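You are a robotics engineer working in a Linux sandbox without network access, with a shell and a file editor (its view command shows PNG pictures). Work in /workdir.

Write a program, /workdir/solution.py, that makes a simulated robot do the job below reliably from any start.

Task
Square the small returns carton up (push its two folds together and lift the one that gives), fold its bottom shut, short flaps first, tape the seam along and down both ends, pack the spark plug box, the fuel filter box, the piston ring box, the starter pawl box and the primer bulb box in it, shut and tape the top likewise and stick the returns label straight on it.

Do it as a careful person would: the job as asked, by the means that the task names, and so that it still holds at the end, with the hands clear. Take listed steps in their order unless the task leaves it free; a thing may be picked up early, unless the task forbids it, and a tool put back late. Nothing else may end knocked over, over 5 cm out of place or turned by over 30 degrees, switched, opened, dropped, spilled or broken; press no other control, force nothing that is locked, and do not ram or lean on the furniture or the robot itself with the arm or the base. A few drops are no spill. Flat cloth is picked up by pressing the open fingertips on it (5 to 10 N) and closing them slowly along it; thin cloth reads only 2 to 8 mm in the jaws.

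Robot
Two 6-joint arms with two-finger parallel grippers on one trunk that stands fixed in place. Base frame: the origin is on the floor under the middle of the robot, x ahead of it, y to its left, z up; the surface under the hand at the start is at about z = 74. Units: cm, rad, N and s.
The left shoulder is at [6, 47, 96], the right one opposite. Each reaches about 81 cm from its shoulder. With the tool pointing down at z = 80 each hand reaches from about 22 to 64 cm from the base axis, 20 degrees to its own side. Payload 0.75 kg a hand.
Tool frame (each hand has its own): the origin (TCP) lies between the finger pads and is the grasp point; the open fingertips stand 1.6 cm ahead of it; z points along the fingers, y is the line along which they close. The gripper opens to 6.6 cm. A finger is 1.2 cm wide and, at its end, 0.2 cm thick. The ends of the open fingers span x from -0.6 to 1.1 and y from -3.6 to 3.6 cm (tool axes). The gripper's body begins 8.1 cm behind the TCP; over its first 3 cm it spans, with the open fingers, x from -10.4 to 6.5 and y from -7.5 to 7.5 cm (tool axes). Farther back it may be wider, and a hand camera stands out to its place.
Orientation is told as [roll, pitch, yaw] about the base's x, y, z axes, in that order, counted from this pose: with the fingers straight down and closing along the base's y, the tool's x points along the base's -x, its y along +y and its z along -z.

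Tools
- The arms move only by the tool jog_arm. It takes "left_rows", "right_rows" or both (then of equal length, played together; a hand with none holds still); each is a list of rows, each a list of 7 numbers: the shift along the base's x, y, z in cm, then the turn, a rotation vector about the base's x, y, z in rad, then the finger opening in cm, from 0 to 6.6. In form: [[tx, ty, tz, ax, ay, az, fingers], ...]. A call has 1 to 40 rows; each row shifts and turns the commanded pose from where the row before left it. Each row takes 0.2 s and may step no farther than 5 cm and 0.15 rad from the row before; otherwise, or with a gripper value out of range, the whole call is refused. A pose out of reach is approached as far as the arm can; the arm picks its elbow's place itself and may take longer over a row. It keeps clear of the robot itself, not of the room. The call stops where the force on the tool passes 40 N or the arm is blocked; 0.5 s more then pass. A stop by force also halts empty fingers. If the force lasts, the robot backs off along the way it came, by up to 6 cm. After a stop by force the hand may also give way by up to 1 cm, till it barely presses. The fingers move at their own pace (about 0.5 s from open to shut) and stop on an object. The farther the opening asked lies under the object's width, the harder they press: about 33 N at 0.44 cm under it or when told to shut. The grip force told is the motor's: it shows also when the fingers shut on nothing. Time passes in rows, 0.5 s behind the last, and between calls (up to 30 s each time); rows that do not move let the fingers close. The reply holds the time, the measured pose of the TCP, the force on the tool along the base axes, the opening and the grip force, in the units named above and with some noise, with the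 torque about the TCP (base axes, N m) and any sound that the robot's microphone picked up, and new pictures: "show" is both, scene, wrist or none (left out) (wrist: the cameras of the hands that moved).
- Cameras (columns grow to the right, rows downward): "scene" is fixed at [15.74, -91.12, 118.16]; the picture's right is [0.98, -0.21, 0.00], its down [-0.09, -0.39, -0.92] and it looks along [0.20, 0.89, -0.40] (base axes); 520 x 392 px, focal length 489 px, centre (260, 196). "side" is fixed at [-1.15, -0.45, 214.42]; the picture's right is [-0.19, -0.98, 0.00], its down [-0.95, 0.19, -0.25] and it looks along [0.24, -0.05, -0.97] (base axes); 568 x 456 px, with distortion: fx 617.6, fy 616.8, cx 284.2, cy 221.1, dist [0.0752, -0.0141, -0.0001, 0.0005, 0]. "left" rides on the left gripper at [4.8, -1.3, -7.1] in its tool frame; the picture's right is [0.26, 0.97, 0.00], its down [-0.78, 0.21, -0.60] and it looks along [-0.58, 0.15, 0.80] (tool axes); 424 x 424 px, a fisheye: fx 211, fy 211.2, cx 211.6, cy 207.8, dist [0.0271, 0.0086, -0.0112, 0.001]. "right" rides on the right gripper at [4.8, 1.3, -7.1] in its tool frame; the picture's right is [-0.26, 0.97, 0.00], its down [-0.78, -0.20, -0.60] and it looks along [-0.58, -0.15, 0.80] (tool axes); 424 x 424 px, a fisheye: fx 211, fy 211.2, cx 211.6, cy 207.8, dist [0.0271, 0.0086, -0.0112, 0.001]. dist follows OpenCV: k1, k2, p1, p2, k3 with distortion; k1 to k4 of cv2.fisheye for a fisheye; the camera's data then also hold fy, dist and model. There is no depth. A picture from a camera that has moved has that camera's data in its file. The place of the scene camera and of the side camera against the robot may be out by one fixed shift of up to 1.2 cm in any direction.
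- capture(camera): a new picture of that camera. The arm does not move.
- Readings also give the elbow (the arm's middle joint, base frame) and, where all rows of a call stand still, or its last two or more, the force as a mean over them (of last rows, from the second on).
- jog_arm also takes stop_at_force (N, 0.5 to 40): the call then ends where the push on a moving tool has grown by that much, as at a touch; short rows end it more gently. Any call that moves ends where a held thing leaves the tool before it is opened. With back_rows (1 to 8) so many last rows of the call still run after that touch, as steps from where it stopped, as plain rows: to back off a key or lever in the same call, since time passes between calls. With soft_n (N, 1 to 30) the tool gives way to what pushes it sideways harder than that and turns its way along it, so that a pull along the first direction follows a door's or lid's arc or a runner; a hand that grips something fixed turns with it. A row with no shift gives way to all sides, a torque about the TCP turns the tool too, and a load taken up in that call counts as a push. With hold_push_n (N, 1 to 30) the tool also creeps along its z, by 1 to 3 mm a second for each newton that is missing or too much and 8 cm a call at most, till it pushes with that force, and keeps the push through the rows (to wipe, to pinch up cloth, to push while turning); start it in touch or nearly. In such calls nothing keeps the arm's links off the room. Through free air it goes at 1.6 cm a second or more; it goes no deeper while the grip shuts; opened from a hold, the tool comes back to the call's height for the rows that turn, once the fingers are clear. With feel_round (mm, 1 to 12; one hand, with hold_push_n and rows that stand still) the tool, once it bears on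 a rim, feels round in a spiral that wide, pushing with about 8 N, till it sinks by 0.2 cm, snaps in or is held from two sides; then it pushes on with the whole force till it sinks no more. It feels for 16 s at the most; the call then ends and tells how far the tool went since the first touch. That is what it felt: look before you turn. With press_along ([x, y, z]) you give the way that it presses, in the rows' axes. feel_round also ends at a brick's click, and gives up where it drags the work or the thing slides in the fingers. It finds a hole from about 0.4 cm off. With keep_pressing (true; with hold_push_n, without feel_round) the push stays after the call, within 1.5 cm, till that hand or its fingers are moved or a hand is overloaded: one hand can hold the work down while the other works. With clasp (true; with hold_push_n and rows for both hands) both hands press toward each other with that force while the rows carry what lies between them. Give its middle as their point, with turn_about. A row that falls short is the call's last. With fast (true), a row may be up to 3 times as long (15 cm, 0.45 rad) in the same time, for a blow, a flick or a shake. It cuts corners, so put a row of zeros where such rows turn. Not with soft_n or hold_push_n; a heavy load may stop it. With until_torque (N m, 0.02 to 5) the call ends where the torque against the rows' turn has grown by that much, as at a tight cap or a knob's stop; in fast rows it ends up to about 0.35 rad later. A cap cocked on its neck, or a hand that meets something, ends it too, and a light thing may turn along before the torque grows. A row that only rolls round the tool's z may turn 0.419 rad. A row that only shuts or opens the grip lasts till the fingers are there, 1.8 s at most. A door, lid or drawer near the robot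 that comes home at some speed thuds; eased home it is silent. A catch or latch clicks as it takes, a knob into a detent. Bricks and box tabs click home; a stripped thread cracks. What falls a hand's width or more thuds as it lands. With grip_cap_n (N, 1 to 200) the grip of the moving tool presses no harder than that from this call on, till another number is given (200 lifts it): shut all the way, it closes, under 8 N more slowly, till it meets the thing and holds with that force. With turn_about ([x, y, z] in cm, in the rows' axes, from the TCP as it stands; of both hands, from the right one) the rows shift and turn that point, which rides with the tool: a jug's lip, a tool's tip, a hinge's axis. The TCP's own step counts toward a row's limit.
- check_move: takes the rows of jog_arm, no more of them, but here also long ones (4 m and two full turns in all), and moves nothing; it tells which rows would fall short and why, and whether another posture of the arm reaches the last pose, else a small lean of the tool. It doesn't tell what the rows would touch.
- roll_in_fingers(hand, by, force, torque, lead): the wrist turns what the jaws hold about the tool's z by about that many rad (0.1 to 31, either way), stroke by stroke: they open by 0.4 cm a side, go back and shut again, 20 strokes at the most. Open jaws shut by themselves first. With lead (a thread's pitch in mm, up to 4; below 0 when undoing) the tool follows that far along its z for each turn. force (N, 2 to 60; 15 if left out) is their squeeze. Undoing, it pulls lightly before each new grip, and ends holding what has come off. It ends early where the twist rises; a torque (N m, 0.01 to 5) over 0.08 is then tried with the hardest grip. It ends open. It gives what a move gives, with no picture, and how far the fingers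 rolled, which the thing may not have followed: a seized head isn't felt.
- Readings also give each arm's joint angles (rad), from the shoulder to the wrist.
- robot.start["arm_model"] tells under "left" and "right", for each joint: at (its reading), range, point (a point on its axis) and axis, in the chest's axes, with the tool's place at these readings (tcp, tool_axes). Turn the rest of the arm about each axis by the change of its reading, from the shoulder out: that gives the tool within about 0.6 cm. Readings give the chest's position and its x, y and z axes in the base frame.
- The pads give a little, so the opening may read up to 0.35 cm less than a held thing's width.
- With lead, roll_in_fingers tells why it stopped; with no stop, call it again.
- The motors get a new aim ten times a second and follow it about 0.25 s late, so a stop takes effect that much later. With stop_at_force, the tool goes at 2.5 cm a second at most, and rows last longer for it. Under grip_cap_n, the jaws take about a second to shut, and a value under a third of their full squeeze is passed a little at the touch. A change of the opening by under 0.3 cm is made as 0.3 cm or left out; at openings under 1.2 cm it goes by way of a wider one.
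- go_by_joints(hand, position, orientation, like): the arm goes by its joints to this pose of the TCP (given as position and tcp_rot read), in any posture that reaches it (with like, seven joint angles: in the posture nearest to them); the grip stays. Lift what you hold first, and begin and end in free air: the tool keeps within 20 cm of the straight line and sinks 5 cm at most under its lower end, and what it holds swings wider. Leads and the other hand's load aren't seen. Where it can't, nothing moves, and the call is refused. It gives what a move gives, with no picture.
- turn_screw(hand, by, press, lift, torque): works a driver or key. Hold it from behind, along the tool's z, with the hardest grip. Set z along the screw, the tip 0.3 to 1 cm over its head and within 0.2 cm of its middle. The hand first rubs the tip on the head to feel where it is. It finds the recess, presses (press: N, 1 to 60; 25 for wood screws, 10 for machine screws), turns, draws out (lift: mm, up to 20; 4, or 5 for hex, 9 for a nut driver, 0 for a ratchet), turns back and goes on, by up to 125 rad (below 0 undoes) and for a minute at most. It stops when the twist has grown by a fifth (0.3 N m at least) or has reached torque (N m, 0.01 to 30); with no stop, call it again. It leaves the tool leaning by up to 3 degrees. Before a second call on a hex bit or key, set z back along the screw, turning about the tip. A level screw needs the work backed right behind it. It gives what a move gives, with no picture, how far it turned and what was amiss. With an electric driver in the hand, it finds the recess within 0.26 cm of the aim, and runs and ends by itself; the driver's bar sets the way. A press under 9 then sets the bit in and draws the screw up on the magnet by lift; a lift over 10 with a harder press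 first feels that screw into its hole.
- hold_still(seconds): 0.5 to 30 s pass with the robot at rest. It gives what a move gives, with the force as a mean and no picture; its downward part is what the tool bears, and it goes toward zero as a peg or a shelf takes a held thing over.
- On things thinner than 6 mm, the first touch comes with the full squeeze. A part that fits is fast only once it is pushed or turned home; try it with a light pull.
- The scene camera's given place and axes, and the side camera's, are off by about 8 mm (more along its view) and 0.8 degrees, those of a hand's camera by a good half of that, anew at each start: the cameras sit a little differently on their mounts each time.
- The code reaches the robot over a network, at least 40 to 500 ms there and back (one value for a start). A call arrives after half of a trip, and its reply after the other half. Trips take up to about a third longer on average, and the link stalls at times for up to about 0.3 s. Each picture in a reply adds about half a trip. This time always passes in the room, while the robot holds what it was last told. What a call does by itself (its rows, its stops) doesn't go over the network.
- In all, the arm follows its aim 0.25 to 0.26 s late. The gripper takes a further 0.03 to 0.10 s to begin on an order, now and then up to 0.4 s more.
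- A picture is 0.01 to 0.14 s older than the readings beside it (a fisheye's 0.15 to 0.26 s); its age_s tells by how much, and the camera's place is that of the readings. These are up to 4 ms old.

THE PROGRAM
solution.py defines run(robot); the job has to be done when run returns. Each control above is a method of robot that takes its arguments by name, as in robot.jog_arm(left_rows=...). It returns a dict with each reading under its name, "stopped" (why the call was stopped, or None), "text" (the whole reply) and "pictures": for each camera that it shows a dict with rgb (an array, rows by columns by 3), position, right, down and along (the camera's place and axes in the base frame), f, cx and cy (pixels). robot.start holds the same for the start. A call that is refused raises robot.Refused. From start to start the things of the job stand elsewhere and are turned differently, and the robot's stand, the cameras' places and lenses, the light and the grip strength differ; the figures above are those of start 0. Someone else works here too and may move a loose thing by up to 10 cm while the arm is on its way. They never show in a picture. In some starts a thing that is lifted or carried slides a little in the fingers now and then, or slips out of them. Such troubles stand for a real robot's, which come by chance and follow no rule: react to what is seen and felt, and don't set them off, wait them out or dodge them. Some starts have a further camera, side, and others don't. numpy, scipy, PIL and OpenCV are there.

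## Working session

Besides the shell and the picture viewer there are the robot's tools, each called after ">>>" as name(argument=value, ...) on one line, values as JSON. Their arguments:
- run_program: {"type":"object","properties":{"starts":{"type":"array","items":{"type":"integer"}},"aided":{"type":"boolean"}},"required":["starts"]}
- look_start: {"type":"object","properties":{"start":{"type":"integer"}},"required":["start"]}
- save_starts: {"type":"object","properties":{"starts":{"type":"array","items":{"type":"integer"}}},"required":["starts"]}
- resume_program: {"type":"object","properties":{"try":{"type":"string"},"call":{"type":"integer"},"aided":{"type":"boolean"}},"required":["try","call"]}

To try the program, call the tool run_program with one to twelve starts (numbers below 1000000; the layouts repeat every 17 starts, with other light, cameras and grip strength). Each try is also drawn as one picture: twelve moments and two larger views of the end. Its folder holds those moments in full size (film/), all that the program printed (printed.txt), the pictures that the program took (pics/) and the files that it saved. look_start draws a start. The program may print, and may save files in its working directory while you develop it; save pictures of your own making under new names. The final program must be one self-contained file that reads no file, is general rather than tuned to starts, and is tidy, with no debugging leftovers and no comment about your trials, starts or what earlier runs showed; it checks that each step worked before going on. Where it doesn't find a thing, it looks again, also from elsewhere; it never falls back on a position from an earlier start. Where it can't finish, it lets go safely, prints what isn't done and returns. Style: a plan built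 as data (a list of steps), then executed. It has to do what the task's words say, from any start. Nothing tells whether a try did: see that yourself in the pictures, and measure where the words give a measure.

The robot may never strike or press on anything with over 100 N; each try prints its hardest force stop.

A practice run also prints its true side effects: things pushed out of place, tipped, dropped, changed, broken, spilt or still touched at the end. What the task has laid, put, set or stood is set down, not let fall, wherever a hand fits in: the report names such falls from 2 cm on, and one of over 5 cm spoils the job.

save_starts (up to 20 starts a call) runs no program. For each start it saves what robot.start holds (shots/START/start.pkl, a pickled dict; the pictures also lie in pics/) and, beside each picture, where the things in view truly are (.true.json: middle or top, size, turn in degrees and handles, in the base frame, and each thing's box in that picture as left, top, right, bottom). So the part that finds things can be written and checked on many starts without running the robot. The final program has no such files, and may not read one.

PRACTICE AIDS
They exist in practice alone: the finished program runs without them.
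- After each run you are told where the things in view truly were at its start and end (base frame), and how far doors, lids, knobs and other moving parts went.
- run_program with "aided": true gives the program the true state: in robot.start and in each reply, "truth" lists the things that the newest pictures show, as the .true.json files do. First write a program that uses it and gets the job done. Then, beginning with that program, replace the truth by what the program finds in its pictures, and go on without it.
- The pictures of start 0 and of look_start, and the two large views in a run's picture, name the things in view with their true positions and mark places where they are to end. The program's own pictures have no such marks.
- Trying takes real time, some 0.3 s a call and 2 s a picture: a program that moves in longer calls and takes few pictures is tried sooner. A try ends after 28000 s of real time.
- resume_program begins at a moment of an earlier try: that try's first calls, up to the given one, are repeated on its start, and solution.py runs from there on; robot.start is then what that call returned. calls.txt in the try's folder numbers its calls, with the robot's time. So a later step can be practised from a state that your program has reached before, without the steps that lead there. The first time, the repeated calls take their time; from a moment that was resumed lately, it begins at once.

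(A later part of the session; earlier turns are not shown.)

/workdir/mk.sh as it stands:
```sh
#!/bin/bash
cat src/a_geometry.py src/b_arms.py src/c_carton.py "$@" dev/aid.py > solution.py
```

```bash
cd /workdir && cat src/c_carton.py src/e_steps.py
```

```text
# ---------------------------------------------------------------- the carton

LONG, SHORT, BOARD = 22.0, 15.0, 0.35  # inside measures and the board's thickness
HINGE = {'long': 5.03, 'short': 4.68}  # from the middle to the flaps' hinges
FLAP = 7.55
RIM = HINGE['long'] + BOARD / 2
WALLS = ('front', 'right', 'back', 'left')


class Carton:
    """The carton's middle, its axes (x along the front wall to its left, y from the front wall inward, z from bottom to top),
    the angle between the front and right walls (0 flat, 90 square) and each flap's angle (0 in line with its wall, 90 shut)."""

    def __init__(self, p, R, angle=90.0):
        self.p, self.R, self.angle = p, R, angle
        self.flaps = {(wall, end): 0.0 for wall in WALLS for end in (-1, 1)}

    def wall(self, name):
        """The middle of a wall's inner face, its outward normal, its level direction and its width."""
        long, short = self.R[:, 0], self.R @ vec(-cosd(self.angle), sind(self.angle), 0)
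        along, across, width, depth = (long, short, LONG, SHORT) if name in ('front', 'back') else (short, long, SHORT, LONG)
        across = across * (1 if name in ('back', 'left') else -1)
        out = np.cross(self.R[:, 2], along)
        return self.p + across * depth / 2, out * np.sign(out @ across), along, width

    def flap(self, name, end, angle=None):
        """The middle of a flap's hinge, the way from it to the free edge, and the flap's outward normal."""
        middle, out, _, width = self.wall(name)
        angle = self.flaps[name, end] if angle is None else angle
        up = end * self.R[:, 2]
        hinge = middle + out * BOARD / 2 + up * HINGE['long' if width == LONG else 'short']
        return hinge, up * cosd(angle) - out * sind(angle), out * cosd(angle) + up * sind(angle)

    @property
    def seam(self):
        return unit(self.R[:, 0] * vec(1, 1, 0))

    @property
    def across(self):
        """The level direction square to the seam, away from the robot."""
        return np.cross(self.seam, EZ)

    @property
    def up(self):
        """The end that is uppermost: -1 for the bottom, 1 for the top."""
        return 1 if self.R[2, 2] > 0 else -1

    @property
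    def top(self):
        return self.p + RIM * EZ

    def facing(self, seam):
        """The same carton, which looks alike from both sides, with its walls named so that its seam runs about this way."""
        if self.seam @ heading(seam) > 0:
            return self
        other = Carton(self.p, self.R * vec(-1, -1, 1), self.angle)
        other.flaps = {(WALLS[WALLS.index(wall) - 2], end): angle for (wall, end), angle in self.flaps.items()}
        return other

    def long_wall(self, hand):
        """The long wall on this hand's side."""
        return 'front' if (hand == 'left') == (self.up > 0) else 'back'

    def panels(self):
        solids = {}
        for name in WALLS:
            middle, out, along, width = self.wall(name)
            height = 2 * HINGE['long' if width == LONG else 'short']
            solids[name] = Solid(middle + out * BOARD / 2, np.column_stack([along, self.R[:, 2], out]), (width, height, BOARD))
            for end in (-1, 1):
                hinge, way, normal = self.flap(name, end)
                solids[name, end] = Solid(hinge + way * FLAP / 2, np.column_stack([along, way, normal]), (width - 0.5, FLAP, BOARD))
        return solids



# ---------------------------------------------------------------- the other things

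# The tape gun's axes: toward its nose, toward the side where the tape runs, and up as it lies on the table.
ROLLER, ROLLER_RADIUS, GUN_HALF = vec(14.2, -5.1, 0), 1.15, 2.9
GUN_GRASP, GUN_MASS = vec(-6.0, -1.7, -1.9), 0.45
BOXES = {'spark plug box': (8.8, 2.6, 2.6), 'fuel filter box': (7.5, 3.8, 3.4), 'piston ring box': (5.2, 5.2, 2.0),
         'starter pawl box': (6.4, 4.2, 2.4), 'primer bulb box': (4.2, 4.0, 3.2)}
LABEL, FEEDER_TOP = (11.4, 7.6), 81.5

# ---------------------------------------------------------------- squaring the carton up

STANDING = MAT + HINGE['long'] + FLAP  # the height of the carton's middle when it stands on its open flaps
UPRIGHT = MAT + RIM  # and when it stands on its shut bottom
SEAM = 122  # the way that the seam runs while both hands and the tape gun work on it
UPSIDE_DOWN = np.column_stack([EY, EX, -EZ])


class Job:
    """What the robot knows."""

    def __init__(self, robot):
        self.hands = Hands(robot)
        self.eyes = Eyes(self.hands)
        self.carton = None
        self.gun_home = None
        self.gun_tilt = 0
        self.held = None

    @property
    def spot(self):
        """Where on the mat the carton is worked on: clear of the board behind it, and within reach."""
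        x = self.eyes.mat[0]
        return vec(x - np.interp(x, (36, 48), (0.5, 5.5)), 2.5, 0)

    def look(self):
        self.carton = self.eyes.carton(self.carton)
        return self.carton

    def parked(self, hand):
        """The hand stands back from the carton, with its camera on it."""
        z = leaning(heading(62 * SIDE[hand]), 45)
        return self.spot + 86 * EZ - 29 * z, tool(z, x=-EZ), OPEN

    def park(self, *hands):
        self.hands.swing(**{hand: self.parked(hand) for hand in hands or HANDS})


def get_ready(job):
    job.eyes.calibrate()
    job.carton = job.eyes.flat_carton()


def slide_carton(job):
    """Both hands press on the flat carton and slide it to the middle of the mat."""
    H, goal = job.hands, vec(max(job.spot[0], job.eyes.mat[0] - 3), job.eyes.mat[1] - 1, 0)

    def on_top(p, yaw, height):
        n = heading(yaw)
        return {h: (vec(*(p - SIDE[h] * 11 * n)[:2], MAT + 1 + height), tool(leaning(SIDE[h] * n, 25), x=-SIDE[h] * n), OPEN) for h in HANDS}

    for attempt in range(4):
        c = job.carton
        yaw = azimuth(c.seam)
        if norm((c.p - goal)[:2]) < 1.5 + 0.3 * attempt and abs(yaw - 90) < 4 + attempt:
            return
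        H.swing(**on_top(c.p, yaw, 8))
        H.move(**on_top(c.p, yaw, 1))
        H.move(**on_top(c.p, yaw, -0.5 - 0.2 * attempt), step=0.6, wait=2)
        H.move(**on_top(goal, 90, -0.5 - 0.2 * attempt), step=0.7, turn=0.03, wait=1)
        H.move(**on_top(goal, 90, 8))
        job.look()
    raise Failed('the flat carton does not slide')


def on_short_wall(c, hand, along_wall, lean, press):
    """Open fingertips on a short wall, so far from its front edge, with the tool leaning toward its back edge."""
    middle, out, along, _ = c.wall(hand)
    x = out * sind(lean) - along * cosd(lean)
    return middle + out * (BOARD - press) + along * (along_wall - SHORT / 2) + 0.6 * x, tool(-out * cosd(lean) - along * sind(lean), x=x), OPEN


def askew(c, leans=(4, 4), press=0.3):
    """The hold in which the two hands work the walls against each other."""
    return {'left': on_short_wall(c, 'left', 3.5, leans[0], press), 'right': on_short_wall(c, 'right', 12.5, leans[1], press)}


def push_folds(job):
    """The left fingertips stop one fold while the right ones push and lift the other, till the carton lies open."""
    H, c = job.hands, job.carton
    n = c.seam
    fold, axes = vec(*(c.p + (LONG + SHORT) / 2 * n)[:2], MAT), np.column_stack([n, EZ, np.cross(n, EZ)])

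    def at_folds(angle, shift, radius, gap, lift=0.0):
        left = tool(leaning(-n, np.interp(angle, (15, 50), (26, 35))), x=n)
        right = tool(leaning(n, np.interp(angle, (2, 30, 50), (35, 45, 60))), x=-n)
        wall, out = EZ * sind(angle) - n * cosd(angle), -n * sind(angle) - EZ * cosd(angle)
        edge = fold - (LONG + shift) * n + BOARD * EZ + radius * wall + np.interp(angle, (20, 50), (0, BOARD)) * out
        return {'left': (fold + n * (gap - shift + 0.6 * left[:, 0] @ n) + EZ * (lift - 0.25 - 0.6 * left[2, 0]), left, OPEN),
                'right': (edge + 0.6 * right[:, 0] + EZ * lift, right, OPEN)}

    def lying(angle, shift):
        return Carton(fold - n * (shift + LONG / 2) + BOARD * EZ + SHORT / 2 * (EZ * sind(angle) - n * cosd(angle)), axes, angle)

    def on_walls(angle, shift, left_at, right_at, left_tilt, right_tilt, press=0.2):
        k = lying(angle, shift)
        return {'left': on_short_wall(k, 'left', left_at, angle - left_tilt, press),
                'right': on_short_wall(k, 'right', right_at, 180 - angle - right_tilt, press)}

    H.move(**at_folds(2, 0, 16, 1, 5))
    H.settle(**at_folds(2, 0, 16, 1, 1.2))
    H.move(**at_folds(2, 0, 16, 1), step=0.5)
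    H.move(**at_folds(2, 0, 14.4, -0.5), step=0.4, wait=1)
    H.follow([at_folds(*row) for row in ((8, 0, 14.3, -0.5), (15, 0.2, 14.2, -0.5), (25, 0.8, 14.2, -0.3), (40, 2.5, 14.5, -0.2),
                                         (50, 4, 14.7, -0.2))], step=0.8, wait=1)
    job.carton = lying(50, 4)
    if job.look().angle < 30:
        raise Failed('the fold does not lift')
    H.follow([on_walls(*row) for row in ((50, 4, 1, 14.8, 38, 60), (50, 4, 3.5, 14.8, 42, 62), (65, 5.5, 3.5, 14.8, 50, 70),
                                         (80, 7, 3.5, 14.8, 55, 85), (90, 8, 3.5, 12.5, 60, 85), (100, 8, 3.5, 12.5, 64, 76, 0.3))], step=0.8, wait=1)
    job.carton = lying(100, 8)
    if job.look().angle < 75:
        raise Failed('the carton does not open')
    job.carton = lying(100, 8)


def standing(middle, angle, tip=90):
    """The carton with its short walls facing the two hands, tipped so far from lying to standing bottom up."""
    return Carton(middle, rot(EY, tip - 90) @ rot(EZ, 90 - angle) @ UPSIDE_DOWN, angle)


def stand_up(job):
    """Lifts the open carton between the hands and stands it on its top flaps."""
    H, c = job.hands, job.carton
    spot = job.spot + (STANDING + 0.1) * EZ
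    high = spot + 5 * EZ
    H.follow([askew(Carton(c.p + 3 * EZ, c.R, 100), (36, 4)), askew(standing(high, 100, 0))], step=1.0, turn=0.06, wait=1)
    H.follow([askew(standing(high, 100, tip)) for tip in range(15, 91, 15)] + [askew(standing(spot, 100))], step=1.0, turn=0.08, wait=1)
    H.move(**askew(standing(spot, 100), press=-5), step=0.8)
    H.shift(**{hand: -3 * SIDE[hand] * EY + 16 * EZ for hand in HANDS})
    job.park()
    job.carton = standing(spot, 70)
    job.look()


def astride_folds(c, off):
    """The open fingers astride the two upright folds, with one fingertip on each of a fold's walls."""
    poses, width = {}, 5.2
    for hand in HANDS:
        middle, out, short, _ = c.wall(hand)
        long, short = SIDE[hand] * c.seam, -SIDE[hand] * short
        fold = middle - short * SHORT / 2 - (long + short) * BOARD / sind(c.angle)
        most = azimuth(shoulder(hand) - fold) - 7 if hand == 'left' else 133
        way = SIDE[hand] * heading(np.clip(azimuth(c.seam) + c.angle / 2 + np.interp(c.angle, (60, 135), (0, -9)), 100, most))
        R = tool(leaning(way, 72), x=EZ)
        a, b = np.linalg.lstsq(np.column_stack([long, -short]), R[:, 1] * (width + 0.1), rcond=None)[0]
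        poses[hand] = *within_reach(hand, fold + (abs(a) * long + abs(b) * short) / 2 - (off + 0.2) * way + 2.0 * EZ, R), width
    return poses


def square_up(job):
    """Pushes the two folds together well past square and holds them, so that the carton springs back to square."""
    H, spot = job.hands, job.spot + STANDING * EZ

    def skewed(angle, share=1.0):
        seam = 106 - azimuth(vec(LONG + SHORT * cosd(angle), SHORT * sind(angle), 0))
        seam = azimuth(c.seam) + (seam - azimuth(c.seam)) * share
        return Carton(c.p + (spot - c.p) * share, rot(EZ, seam - 90) @ UPSIDE_DOWN, angle)

    for press in (0.4, 0.8, 1.2):
        c = job.carton
        H.swing(**{hand: (*within_reach(hand, p + 3 * EZ - 4 * SIDE[hand] * EY, R), grip) for hand, (p, R, grip) in astride_folds(c, 5).items()})
        H.settle(**astride_folds(c, 5), tolerance=0.4)
        H.move(**astride_folds(c, 0), step=1.2)
        H.follow([astride_folds(skewed(c.angle + (135 - c.angle) * t, min(1, 1.6 * t)), -press) for t in np.linspace(0.1, 1, 10)], step=0.8, wait=1)
        H.call('hold_still', seconds=30)
        H.follow([astride_folds(skewed(angle), 0) for angle in (125, 115, 105, 95, 88)] + [astride_folds(skewed(88), 5)], step=0.8)
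        H.shift(**{hand: 5 * EZ - 5 * SIDE[hand] * EY - 2 * EX for hand in HANDS})
        job.park()
        job.carton = skewed(95)
        if job.look().angle > 84:
            return
    raise Failed('the carton does not stay square')


# ---------------------------------------------------------------- carrying the carton

def posed(c, middle, turn=0.0, roll=0.0):
    """The carton moved to this middle, turned so far on the spot and rolled so far about the base's y."""
    moved = copy.deepcopy(c)
    moved.p, moved.R = middle, rot(EY, roll) @ rot(EZ, turn) @ c.R
    return moved


def by_walls(c, walls, press):
    """Shut fingertips on the middles of two opposite walls."""
    poses = {}
    for hand, wall in zip(HANDS, walls):
        middle, out, _, _ = c.wall(wall)
        way = SIDE[hand] * heading(90 + 0.28 * wrap(azimuth(out) - 90, 180))
        R = tool(leaning(way, 55), x=-EZ)
        poses[hand] = *within_reach(hand, middle + out * (BOARD - press + 0.6 * abs(R[:, 0] @ out) + 0.2 * abs(R[:, 1] @ out)) + 2.5 * EZ, R), 0
    return poses


def turn_carton(job, seam, half_round=False):
    """Slides the carton round between two fingertips, a quarter turn at a time, till it stands on its spot with its seam this way."""
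    H = job.hands
    left = wrap(seam - azimuth(job.carton.seam), 180) - 180 * half_round
    for attempt in range(7):
        c = job.carton
        if abs(left) < 3 + attempt and norm((c.p - job.spot)[:2]) < 1.5 + 0.3 * attempt:
            job.carton = c.facing(seam)
            return
        options = []
        for pair in (('left', 'right'), ('front', 'back')):
            walls = sorted(pair, key=lambda wall: -c.wall(wall)[1][1])
            line = azimuth(c.wall(walls[0])[1])
            turn = np.clip(line + left, 38, 138) - line
            options.append((abs(left - turn) + 0.1 * abs(line - 90) + 1000 * (not 34 < line < 142), turn, walls))
        _, turn, walls = min(options)
        goal = job.spot + c.p[2] * EZ
        path = [posed(c, c.p + (goal - c.p) * t + 0.2 * EZ, turn * t) for t in np.linspace(0, 1, 10)]
        end = posed(c, goal, turn)
        H.swing(**{hand: (*within_reach(hand, p + 9 * EZ, R), 0) for hand, (p, R, _) in by_walls(c, walls, -4).items()})
        H.settle(**by_walls(c, walls, -2))
        H.move(**by_walls(c, walls, 0.5), step=0.6, wait=1)
        H.follow([by_walls(k, walls, 0.5) for k in path + [end]], step=1.0, wait=1)
        H.move(**by_walls(end, walls, -3), step=0.8)
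        H.move(**{hand: within_reach(hand, p + 9 * EZ, R) for hand, (p, R, _) in by_walls(end, walls, -4).items()})
        job.park()
        job.carton = end
        left -= turn + wrap(azimuth(job.look().seam) - azimuth(c.seam) - turn)
    raise Failed('the carton does not turn')


def clasp(c, press, pitch=0.0):
    """Fingertips one above the other on each short wall, the tools square to them but pitched down so far."""
    poses = {}
    for hand in HANDS:
        middle, out, along, _ = c.wall(hand)
        R = rot(np.cross(out, EZ), pitch) @ tool(-out, x=-along)
        poses[hand] = middle + out * (BOARD - press + 1.75 * sind(pitch)) + 2.0 * c.R[:, 2], R, 3.5
    return poses


def turn_over(job):
    """Lifts the carton, rolls it over about its seam and sets it down on its taped bottom."""
    H, c = job.hands, job.carton
    turn, high = 90 - azimuth(c.seam), job.spot + (STANDING + 4.5) * EZ
    H.swing(**{hand: (p + 12 * EZ, R, grip) for hand, (p, R, grip) in clasp(c, -5).items()})
    H.settle(**clasp(c, -2.5))
    H.move(**clasp(c, 0.7), step=0.6, wait=1)
    path = [posed(c, c.p + 2 * EZ)] + [posed(c, high, turn, roll) for roll in range(0, 181, 15)] + [posed(c, job.spot + (UPRIGHT + 3) * EZ, turn, 180)]
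    down = posed(c, job.spot + (UPRIGHT - 0.1) * EZ, turn, 180)
    H.follow([clasp(k, 0.7) for k in path] + [clasp(down, 0.7, 16)], step=1.0, turn=0.07, wait=1)
    H.move(**clasp(down, -3, 16), step=0.7)
    H.shift(**{hand: -3 * SIDE[hand] * EY + 16 * EZ for hand in HANDS})
    job.park()
    job.carton = down
    job.look()


# ---------------------------------------------------------------- the flaps

def fold_short_flaps(job):
    """Folds both short flaps well past shut and holds them there, so that they stay shut."""
    H = job.hands

    def on_flaps(angle, off=0.0):
        poses = {}
        for hand in HANDS:
            (hinge, way, normal), (_, out, along, _) = c.flap(hand, c.up, angle), c.wall(hand)
            away = along * np.sign(along @ c.across)
            R = tool(leaning(-out, np.interp(angle, (0, 60, 90, 150), (35, 22, 22, 2))) + 0.15 * away, x=-away)
            poses[hand] = *within_reach(hand, hinge + way * 3.7 + normal * (0.35 + off) + away * 1.5, R), 0
        return poses

    for goal in (155, 160, 165):
        c = job.carton
        start = min(c.flaps[hand, c.up] for hand in HANDS)
        H.swing(**{hand: (*within_reach(hand, p + 7 * EZ, R), 0) for hand, (p, R, _) in on_flaps(start, 2.5).items()})
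        H.settle(**on_flaps(start, 2.5))
        H.follow([on_flaps(angle) for angle in np.linspace(start, goal, 16)], step=1.0, wait=1)
        H.call('hold_still', seconds=30)
        H.follow([on_flaps(angle) for angle in np.linspace(goal, 60, 6)], step=1.5)
        H.move(**{hand: within_reach(hand, H[hand].aim[0] + 8 * EZ, H[hand].aim[1]) for hand in HANDS})
        job.park()
        c.flaps.update({(hand, c.up): 90 for hand in HANDS})
        c = job.look()
        if min(c.flaps[hand, c.up] for hand in HANDS) > 87:
            return
    raise Failed('the short flaps do not stay shut')


def on_long_flaps(c, angle, off, tilt, inside=False):
    """Shut fingers on the outside, or the inside, of both long flaps."""
    poses = {}
    for hand in HANDS:
        wall = c.long_wall(hand)
        (hinge, way, normal), out = c.flap(wall, c.up, angle), c.wall(wall)[1]
        R = tool(leaning(-out, tilt), x=-out if inside else out)
        side = -1 if inside else 1
        poses[hand] = *within_reach(hand, hinge + way * 5.2 + side * normal * (BOARD / 2 + off + 0.6 * abs(R[:, 0] @ normal)), R), 0
    return poses


def fold_long_flaps(job):
    """Folds both long flaps down on the short ones; they spring back about half way."""
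    H = job.hands
    for goal in (92, 97, 102):
        c = job.carton
        walls = [c.long_wall(hand) for hand in HANDS]
        start = min(c.flaps[wall, c.up] for wall in walls)
        tilt = lambda angle: np.interp(angle, (-30, 0, 90), (62, 48, 40))
        H.swing(**{hand: (*within_reach(hand, p + 6 * EZ, R), 0) for hand, (p, R, _) in on_long_flaps(c, start, 4, tilt(start)).items()})
        H.settle(**on_long_flaps(c, start, 1.5, tilt(start)))
        H.follow([on_long_flaps(c, angle, 0, tilt(angle)) for angle in np.linspace(start, goal, 12)], step=1.0, wait=1)
        H.call('hold_still', seconds=30)
        H.follow([on_long_flaps(c, angle, 0, tilt(angle)) for angle in np.linspace(goal, 25, 5)], step=1.5)
        H.move(**{hand: within_reach(hand, H[hand].aim[0] + 6 * EZ, H[hand].aim[1]) for hand in HANDS})
        job.park()
        c.flaps.update({(wall, c.up): 52 for wall in walls})
        c = job.look()
        if min(c.flaps[wall, c.up] for wall in walls) > 42:
            return
    raise Failed('the long flaps do not fold')


def spread_flaps(job):
    """Bends the long top flaps outward, to make room for a hand in the carton."""
    H, c = job.hands, job.carton
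    H.swing(**{hand: (*within_reach(hand, p + 6 * EZ, R), 0) for hand, (p, R, _) in on_long_flaps(c, 0, 1.5, 22, True).items()})
    H.settle(**on_long_flaps(c, 0, 1.5, 22, True))
    H.follow([on_long_flaps(c, angle, 0, 22, True) for angle in np.linspace(0, -60, 7)], step=1.0, wait=1)
    H.follow([on_long_flaps(c, angle, 0.5, 22, True) for angle in (-35, -10)], step=1.5)
    H.move(**{hand: within_reach(hand, H[hand].aim[0] + 8 * EZ, H[hand].aim[1]) for hand in HANDS})
    job.park()
    c.flaps.update({(c.long_wall(hand), 1): -28 for hand in HANDS})
    job.look()


# ---------------------------------------------------------------- taping

BENT_BACK = vec(0, 0, 1.5, -2, -1, 0)  # the wrist's other posture
GUN_HELD = (ROLLER - GUN_GRASP) * vec(1, -1, -1), np.diag([1.0, -1, -1])  # the roller's place and the gun's axes in the hand


def gun_axes(travel, lean):
    """The gun nose down, its handle leaning so far the way that it travels."""
    nose, side = -EZ * cosd(lean) - travel * sind(lean), EZ * sind(lean) - travel * cosd(lean)
    return np.column_stack([nose, side, np.cross(nose, side)])


def holding(job, roller, axes):
    """The right hand's pose that puts the gun's roller at this place."""
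    p, R = job.held
    return roller - axes @ R.T @ p, axes @ R.T


def rearing(job, share):
    """The gun on its way from lying at its place to standing on its nose, which rests on the table all the while."""
    p, G = job.gun_home
    rim = p + G @ (ROLLER - GUN_HALF * EZ)
    rim = rim - share * max(0, rim[0] - 66) * EX
    G = between((rim, rot(G[:, 0], job.gun_tilt) @ G), (rim, gun_axes(heading(165), 40)), share)[1]
    return holding(job, vec(rim[0], rim[1], TABLE + ROLLER_RADIUS * norm(G[:2, 2])) + GUN_HALF * G[:, 2], G)


def gun_aloft(job):
    p, G = job.gun_home
    nose = p + G @ ROLLER
    return holding(job, vec(min(nose[0] - 8, 58), nose[1] + 2, 84), gun_axes(heading(150), 5))


def take_gun(job):
    """Takes the gun by its handle, with the wrist bent back as the taping needs it, and rears it up on its nose to lift it."""
    H = job.hands
    job.gun_home, job.held, job.gun_tilt = job.eyes.gun(), GUN_HELD, 0
    at, R = rearing(job, 0)
    while not all(-2.98 < inverse('right', at - back * R[:, 2], R, BENT_BACK)[0][3] - H['right'].offset[3] < 0 for back in (0, 6, 14)):
        job.gun_tilt += 1
        at, R = rearing(job, 0)
    H.by_joints('right', inverse('right', at - 14 * R[:, 2], R, BENT_BACK)[0])
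    H.settle(right=(at - 6 * R[:, 2], R, 4.2))
    H.settle(right=(at - 0.6 * R[:, 2],), step=1.5)
    H.move(right=(at,), wait=1)
    H.move(right=(at, R, 0), wait=4)
    H['right'].load = GUN_MASS / 2, job.held[0] * 0.45
    H.move(right=[rearing(job, share) for share in np.linspace(0.1, 1, 10)], step=1.5, turn=0.06, wait=1)
    H['right'].load = GUN_MASS, job.held[0] * 0.45
    H.move(right=gun_aloft(job), step=2, turn=0.06)
    H.settle(right=holding(job, vec(50, -24, 94), gun_axes(heading(125), -10)), step=2.5, turn=0.08, tolerance=0.3)
    job.held = job.eyes.held_gun(job.held)


def return_gun(job):
    H = job.hands
    H.settle(right=holding(job, vec(50, -24, 94), gun_axes(heading(125), -10)), step=2.5, turn=0.08, tolerance=0.3)
    job.held = job.eyes.held_gun(job.held)
    H.settle(right=gun_aloft(job), step=2.5, turn=0.08, tolerance=0.3)
    p, R = rearing(job, 1)
    H.move(right=(p + 2 * EZ, R), step=2, turn=0.06)
    H.move(right=(p, R), step=0.6)
    H['right'].load = GUN_MASS / 2, job.held[0] * 0.45
    H.move(right=[rearing(job, share) for share in np.linspace(0.9, 0, 10)], step=1.5, turn=0.06, wait=1)
    H['right'].load = EMPTY
    H.move(right=(None, None, 5.0), wait=3)
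    H.shift(right=-14 * H['right'].aim[1][:, 2])
    H.by_joints('right', inverse('right', *job.parked('right')[:2])[0])


def hold_seam(job):
    """The left fingertips press both long flaps shut, toward the seam's near end."""
    H, c = job.hands, job.carton
    R = tool(leaning(-c.seam, 35), x=c.seam)
    at = c.top + 8.3 * c.seam + 0.25 * EZ
    H.swing(left=(at + 9 * EZ, R, OPEN))
    H.settle(left=(at + 6.5 * EZ,))
    H.move(left=(at - 2.2 * EZ,), step=0.8, wait=1)


class Roller:
    """Steers the gun's roller in the seam's plane: s along the seam from its middle, h above the carton's top."""

    def __init__(self, job):
        self.job, self.hands, self.top, self.seam = job, job.hands, job.carton.top, job.carton.seam
        self.snug = job.hands['right'].opening

    def pose(self, s, h, lean):
        return holding(self.job, self.top + s * self.seam + h * EZ, gun_axes(self.seam, lean))

    def where(self):
        p, R = self.hands['right'].pose
        d = p + R @ self.job.held[0] - self.top
        return vec(d @ self.seam, d[2])

    def go(self, *points, step=0.5):
        self.hands.move(right=[self.pose(*point) for point in points], step=step, turn=0.05, wait=1)
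        return self.where()

    def press(self, face, way, lean, bends, slide=vec(0, 0)):
        """Presses the roller on a face, with the arm giving way by more and more cm, until the tape is heard to stick; tells the aim that does it."""
        aim, bend, depth = face, 0, 0
        for k, wanted in enumerate(bends):
            depth += wanted - bend
            aim = face + depth * way + k * slide
            bend = (aim - self.go((*aim, lean))) @ way
            if self.hands.heard('rip') or self.hands['right'].opening > self.snug + 0.04:
                break
        return aim


def tape_seam(job):
    """Rolls the tape up the far end and along the seam to beyond its middle, and cuts it off."""
    H, roller = job.hands, Roller(job)
    end, r = LONG / 2 + BOARD, ROLLER_RADIUS
    H.move(right=[roller.pose(-end - 7, 8, -15), roller.pose(-end - 6, 0, -40)], step=2, turn=0.06)
    H.settle(right=roller.pose(-end - 3, -3.6, -57), step=1.5, turn=0.06, tolerance=0.3)
    H.heard('rip')
    for h in (-4.4, -2.4, -0.5):
        roller.go((-end - r - 0.8, h + 0.6, -57))
        s, h = roller.press(vec(-end - r, h), vec(1, 0), -57, (1.1, 1.4, 1.7, 2.0), vec(0, -0.1))
        roller.go((-end - r - 0.8, h, -57))
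    roller.go((-end - r - 0.5, 2, -50), (-end + 0.6, 2.4, -8))
    s, h = roller.press(vec(-end + 0.6, r), vec(0, -1), -8, (1.4, 1.8, 2.2))
    h -= 0.9
    roller.go((-6, h, -8), (2.2, h, -6))
    H.move(right=[roller.pose(2.2, 4, -6), roller.pose(-9, 6, -8)], step=1.0, turn=0.06)
    H.shift(left=5 * EZ, step=1.0)
    job.park('left')


# ---------------------------------------------------------------- packing

TILT = 24  # of the tool about its closing line while it packs, so that its cameras clear the carton
# For each box: the hand that packs it, and its place along the seam and away from that hand's long wall.
SLOTS = {'piston ring box': ('right', -5.3, 4.2), 'starter pawl box': ('right', 5.0, 3.8), 'primer bulb box': ('right', 0.0, 4.7),
         'fuel filter box': ('left', -3.3, 3.2), 'spark plug box': ('left', 1.3, 2.5)}


def pack_box(job, name):
    H, c = job.hands, job.carton
    hand, s, t = SLOTS[name]
    p, axes, size = job.eyes.box(name)
    depth = min(1.9, size[2] - 0.55)
    far = SIDE[hand] * c.across
    options = []
    for way in (axes[:, 0], -axes[:, 0]):
        R = tool(leaning(way, TILT), x=-way)
        at = p + (size[2] / 2 - depth) * EZ + way * max(0, 4.2 - t) * 0.7
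        solved = [inverse(hand, at + up * EZ, R) for up in (0, 4, 10)]
        options.append((min(min(margin, q[4] - 0.15, 0.3) for q, margin in solved) - abs(wrap(azimuth(way) - azimuth(far))) / 2000, at, R, way))
    _, at, R, way = max(options, key=lambda option: option[0])
    wide = min(OPEN, size[1] + 2.0)
    H.swing(**{hand: (*within_reach(hand, at + 10 * EZ, R), wide)})
    H.settle(**{hand: (at + 3.5 * EZ, R)})
    H.settle(**{hand: (at, R)}, step=1.2)
    H.move(**{hand: (at, R, 0)}, wait=4)
    inside = R.T @ (p - at)
    H.move(**{hand: within_reach(hand, at + 20 * EZ, R)})
    roll = rot(np.cross(c.seam, EZ), 3.3 * s)
    R = roll @ tool(leaning(far, TILT), x=-far)
    rest = vec(*c.p[:2], MAT + 2 * BOARD + size[2] / 2 + abs(sind(3.3 * s)) * size[1] / 2 + 0.3) + s * c.seam + t * far
    at = rest - R @ inside
    H.swing(**{hand: within_reach(hand, at - 21 * R[:, 2], R)})
    H.settle(**{hand: within_reach(hand, at - 12 * R[:, 2], R)})
    H.move(**{hand: (at, R)}, step=1.2, wait=1)
    H.move(**{hand: (at, R, min(OPEN, size[1] + 0.9))}, wait=3)
    H.move(**{hand: [within_reach(hand, at - k * R[:, 2], R) for k in (6, 12, 21)]}, step=2)
    job.park(hand)
    job.look()
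```

```bash
cd /workdir && cat src/f_plan.py dev/truth_eyes.py dev/aid.py
```

```text
# ---------------------------------------------------------------- the plan

PLAN = [
    ('get ready', get_ready),
    ('slide', slide_carton),
    ('open', push_folds),
    ('stand', stand_up),
    ('square', square_up),
    ('short1', fold_short_flaps),
    ('swing', turn_carton, SEAM),
    ('long1', fold_long_flaps),
    ('gun1', take_gun),
    ('hold1', hold_seam),
    ('tape1', tape_seam),
    ('back1', return_gun),
    ('round1', turn_carton, SEAM, True),
    ('gun1b', take_gun),
    ('hold1b', hold_seam),
    ('tape1b', tape_seam),
    ('back1b', return_gun),
    ('straight', turn_carton, 90),
    ('over', turn_over),
    ('swing2', turn_carton, SEAM),
    ('spread', spread_flaps),
    *((name, pack_box, name) for name in SLOTS),
    ('short2', fold_short_flaps),
    ('long2', fold_long_flaps),
    ('gun2', take_gun),
    ('hold2', hold_seam),
    ('tape2', tape_seam),
    ('back2', return_gun),
    ('round2', turn_carton, SEAM, True),
    ('gun2b', take_gun),
    ('hold2b', hold_seam),
    ('tape2b', tape_seam),
    ('back2b', return_gun),
]
class Eyes:
    def __init__(self, hands): self.hands = hands; self.home = None
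    def calibrate(self):
        H = self.hands
        H['left'].offset = np.radians([-0.9, .1, -.8, 4.25, -.45, 2.3]); H['left'].mount = vec(*np.radians([.12, -.4, -.07]), -.43, .33, .4)
        H['right'].offset = np.radians([1.3, 0, 0, -3.25, -3.0, 5.05]); H['right'].mount = vec(*np.radians([-.15, -.2, .02]), -.65, -.03, .45)
        for h in HANDS: sent = H[h].sent; H[h].rest(); H[h].sent = sent
        self.mat = vec(MATX, float(__import__('os').environ.get('MATY', 0.7)), MAT)
    def flat_carton(self):
        return self.carton(Carton(vec(MATX + 2, -4, 75), np.column_stack([EY, EZ, EX]), 2))
    def carton(self, c):
        class J: pass
        j = J(); j.hands = self.hands; j.carton = copy.deepcopy(c)
        if MOCK and c.angle < 5 and Log.calls > 3: j.carton.p = vec(max(Log.job.spot[0], MATX - 3), self.mat[1] - 1, 75)
        if not MOCK:
            for h in HANDS: self.hands.call('capture', camera=h)
        return true_carton(j, 'scene', 'side')
    def gun(self):
        prior = self.mat + vec(12.1, -31.6, 2.7), rot(EZ, 10)
        return (true_gun(self, prior[1], 'scene') if self.home else None) or prior
    def held_gun(self, held):
        self.home = True
        q, S = self.hands['right'].pose
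        t = true_gun(self, S @ held[1], 'scene')
        if t is None: return held
        held = S.T @ (t[0] + t[1] @ ROLLER - q), S.T @ t[1]
        print('   held', held[0], np.degrees(rotvec(held[1] * vec(1, -1, -1))))
        return held
    def box(self, name):
        if MOCK: t = [t for t in pickle.load(open('/workdir/shots/0/boxes.pkl', 'rb')) if t['name'] == name][0]
        else: peek(self, 'scene', 'side'); t = Log.truth[name]
        return np.array(t['centre'], float), rot(EZ, t['yaw']), BOXES[name]
MATX = float(__import__('os').environ.get('MATX', 42.1))
import pickle, glob, os
np.set_printoptions(precision=1, suppress=True, linewidth=200)
class Log:
    calls = 0; free = False; near = {}; truth = {}; joints = []; loud = True
_call = Hands.call
def call(self, name, **a):
    r = _call(self, name, **a); Log.calls += 1; Log.last = r if 'left_tcp_rot' in r else {**Log.last, **r}
    for t in r.get('truth') or []: Log.truth[t['name'].replace('small returns ', '')] = t
    if name in ('jog_arm', 'go_by_joints'):
        s = []
        for h in HANDS:
            if h + '_rows' in a or a.get('hand') == h:
                A = self[h]; (p, R), (q, S) = A.aim, A.pose
                s.append('%s%s e%s r%.0f lag%.1f F%s o%.2f' % (h[0], q, q - p, math.degrees(norm(rotvec(S @ R.T))), norm(A.sent[0] - A.told[0]), np.round(A.force).astype(int), A.opening))
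        extra = [l for l in r['text'].split('\n') if not l.startswith(('time', 'left_', 'right_', 'chest', 'left joints', 'right joints', 'truth', 'stops so far', 'stopped in'))]
        if Log.loud or r['stopped'] or extra: print('#%d' % Log.calls, ' '.join(s), r['stopped'] or '', ' | '.join(extra)[:200])
    return r
Hands.call = call
_solve = Hands.solve
def solve(self, hand, pose, near):
    q, m = inverse(hand, *pose, near)
    if m < 0 or np.abs(q - near).max() > 0.7: print('WARN', hand, pose[0], 'margin %.2f' % m, near, q)
    return _solve(self, hand, pose, near)
Hands.solve = solve

_swing = Hands.swing
def swing(self, **k):
    Log.free = True; r = _swing(self, **k); Log.free = False; return r
Hands.swing = swing

def peek(job, *cams):
    Log.truth = {}
    for c in cams or ('scene',): job.hands.call('capture', camera=c)
def true_carton(job, *cams):
    peek(job, *cams); T = Log.truth; c = job.carton
    if MOCK: return c
    seam0 = azimuth(c.seam)
    for w in ('left', 'right', 'back'):
        t = T.get('carton %s wall' % w)
        if t and c.angle > 30:
            if (np.array(t['centre']) - c.p) @ c.wall(w)[1] < 0: c = c.facing(seam0 + 180)
            break
    ang = [t['now'] if 'back' not in n else 180 - t['now'] for n, t in T.items() if n.endswith(' wall')]
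    if ang: c.angle = float(np.mean(ang))
    for w in WALLS:
        for e, en in ((-1, 'bottom'), (1, 'top')):
            t = T.get('carton %s %s flap' % (w, en))
            if t: c.flaps[w, e] = t['now']
    p0, R0 = c.p, c.R
    def res(x):
        c.p, c.R = p0 + x[:3], turned(x[3:]) @ R0; r = list(x * 1e-3); P = c.panels()
        for w in WALLS:
            t = T.get('carton %s wall' % w if w != 'front' else 'carton')
            if t and w != 'front': r += list(P[w].p - t['centre'])
            for e, en in ((-1, 'bottom'), (1, 'top')):
                t = T.get('carton %s %s flap' % (w, en))
                if t: r += list(c.flap(w, e)[0] - t['pivot']) + list(P[w, e].p - t['centre'])
        return r
    r = least_squares(res, np.zeros(6)); res(r.x)
    print('   CARTON#%d' % Log.calls, c.p, 'x az %.1f el %.1f' % (azimuth(c.R[:, 0]), math.degrees(math.asin(c.R[2, 0]))), 'z', np.round(c.R[:, 2] * 100).astype(int), 'angle %.1f' % c.angle,
          ' '.join('%s%s%d' % (w[0], 'bt'[e > 0], a) for (w, e), a in c.flaps.items() if abs(a) > 0.5), 'fit %.2f' % np.abs(r.fun).max(),
          [(n, {k: v for k, v in t.items() if k not in ('name', 'box')}) for n, t in T.items() if 'tape' in n and 'gun' not in n] or '')
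    return c.facing(seam0)

def key(r): return '%08.2f_%s' % (r['time'], '_'.join('%.0f' % v for v in (*r['left_position'], *r['right_position'])))
MOCK = False
def run(robot):
    Log.last = robot.start
    for t in robot.start.get('truth') or []: Log.truth[t['name'].replace('small returns ', '')] = t
    done = -1
    if robot.start['time'] > 0.5:
        fs = sorted(glob.glob('/workdir/state/*.pkl'), key=lambda f: (f.split('/')[-1][:-4] != key(robot.start), abs(float(f.split('/')[-1][:8]) - robot.start['time']), -os.path.getmtime(f)))
        state, name, Log.calls = pickle.load(open(fs[0], 'rb'))
        print('resumed after', name, fs[0].split('/')[-1], key(robot.start))
        job = Job(robot); thaw(job, state)
        done = [s[0] for s in PLAN].index(name)
    else:
        job = Job(robot)
    Log.hands = job.hands; Log.job = job; Log.sent0 = {h: job.hands[h].sent for h in HANDS}
    for name, step, *args in PLAN[done + 1:]:
        try: step(job, *args)
        except Failed as e: print('FAILED', name, e); return
        if MOCK: print('==', name, ' '.join('%s%.1f' % kv for kv in Log.near.items() if kv[1] < 2)); Log.near = {}; continue
        job.hands.call('hold_still', seconds=0.5)
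        print('== %s: call %d t%.0f' % (name, Log.calls, Log.last['time']))
        if name == STOP: pickle.dump((freeze(job), name, Log.calls), open('/workdir/state/%s.pkl' % key(Log.last), 'wb')); return
        pickle.dump((freeze(job), name, Log.calls), open('/workdir/state/%s.pkl' % key(Log.last), 'wb'))
def pack(v):
    if type(v).__name__ in globals() and type(v) is globals()[type(v).__name__] and hasattr(v, '__dict__'):
        return ('@', type(v).__name__, {k: pack(x) for k, x in v.__dict__.items() if k != 'robot'})
    if isinstance(v, dict): return {k: pack(x) for k, x in v.items()}
    if isinstance(v, list): return [pack(x) for x in v]
    return v
def unpack(v):
    if isinstance(v, tuple) and len(v) == 3 and isinstance(v[0], str) and v[0] == '@':
        o = object.__new__(globals()[v[1]]); o.__dict__.update({k: unpack(x) for k, x in v[2].items()}); return o
    if isinstance(v, dict): return {k: unpack(x) for k, x in v.items()}
    if isinstance(v, list): return [unpack(x) for x in v]
    return v
def freeze(job): return pack(job)
def thaw(job, state):
    robot = job.hands.robot; job.__dict__.update(unpack(state).__dict__); job.hands.robot = robot; job.eyes.hands = job.hands
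    for a in job.hands.arms.values():
        a.read(robot.start)
        if isinstance(a.bias, tuple):
            a.sent = a.sent[0] + a.bias[0], a.sent[1] @ a.bias[1]; a.bias = np.zeros(6); a.load = EMPTY; a.driven = a.q

def true_gun(job, prior, *cams):
    peek(job, *cams)
    if MOCK: return None
    for c in ('side', 'scene', 'left', 'right'):
        if 'red tape gun' not in Log.truth: job.hands.call('capture', camera=c)
    t = Log.truth.get('red tape gun')
    if not t: print('   no gun in truth'); return None
    c = np.array(t['centre'], float); h = np.array(t['handles'][0], float)
    def res(x):
        G = turned(x) @ prior
        return [*((c + G @ vec(-9.34, -1.70, 0) - h) / 0.05), (math.degrees(math.acos(np.clip(G[2, 2], -1, 1))) - t.get('tilt', 0)) / 0.3,
                wrap(azimuth(G[:, 0]) - t['yaw']) / 0.3 * math.hypot(G[0, 0], G[1, 0]), *(x / 0.5)]
    return c, turned(least_squares(res, vec(0.01, 0.01, 0.01)).x) @ prior

_go = Roller.go
def go(self, *points, **k):
    m = _go(self, *points, **k); job = self.job
    if MOCK: print('#', points[-1], job.hands['right'].q)
    if MOCK or not TRACE: return m
    mz = job.hands['right'].pose[1][:, 2] @ Log.last['right_moment']
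    t = true_gun(job, job.hands['right'].pose[1] @ job.held[1], 'side')
    tr = t[0] + t[1] @ ROLLER - self.top if t else vec(0, 0, 0)
    print('     cmd', np.array(points[-1]), 'kin %.2f %.2f' % tuple(m), 'true %.2f %.2f lat %.2f' % (tr @ self.seam, tr[2], tr @ np.cross(EZ, self.seam)), 'Mz %.2f sh %.1f' % (mz, weight_moments('right', job.hands['right'].q, job.hands['right'].load)[1]))
    if TRACE > 1:
        class J: pass
        j = J(); j.hands = job.hands; j.carton = copy.deepcopy(job.carton); true_carton(j, 'scene', 'side')
    return m
Roller.go = go
TRACE = 0
STOP = 'spread'
_row_to = Arm.row_to
def row_to(self, q, grip):
    if MOCK:
        def low(k, v): Log.near[k] = min(Log.near.get(k, 99), v)
        h = self.hand; p, R = forward(h, q); e, w, _ = links(h, q); mat = Log.job.eyes.mat
        pts = p + hand_points(grip) @ R.T
        low('pitch', 10 * abs(q[4])); low('lim', 10 * min((q - LOW).min(), (HIGH - q).min())); low('reach', 60.3 - norm(w - shoulder(h)))
        low('sh', 14 - weight_moments(h, q, self.load)[1])
        back = pts[hand_points(grip)[:, 2] < -6]
        B = rot(EY, 30)
        for n, s in (('plat', Solid(vec(-13, 0, 63.3), np.eye(3), (60, 160, 40))), ('table', Solid(mat + vec(21, 0, -10.2), np.eye(3), (80, 200, 20))),
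                     ('board', Solid(mat + vec(18, 0, 0) + 15 * B[:, 2], B, (0.5, 42, 30))), ('feeder', Solid(mat + vec(15, 33, 3.6), np.eye(3), (14, 14, 7.5)))):
            low(n, min(s.distance(back).min(), s.distance(np.array([e, (e + w) / 2, w])).min() - 3))
        if self.load[0] == 0 and not (h == 'right' and q[4] < 0): 
            g = (back - mat - vec(12, -31.5, 2.7)) @ rot(EZ, 10)
            low('gun', min(Solid((-9.3, -1.7, 0), np.eye(3), (12, 2.2, 3.4)).distance(g).min(), np.maximum(np.hypot(g[:, 0] - 2.9, g[:, 1] - 0.7) - 5.5, g[:, 2] - 2.9).min()))
        o = Log.hands['left' if h == 'right' else 'right']; op = o.aim[0] + hand_points(o.grip)[::2] @ o.aim[1].T
        low('hands', np.linalg.norm(pts[::2, None] - op, axis=-1).min())
    return _row_to(self, q, grip)
Arm.row_to = row_to
```

```bash
cd /workdir && ./mk.sh dev/truth_eyes.py src/e_steps.py src/f_plan.py
```

```text
(no output)
```

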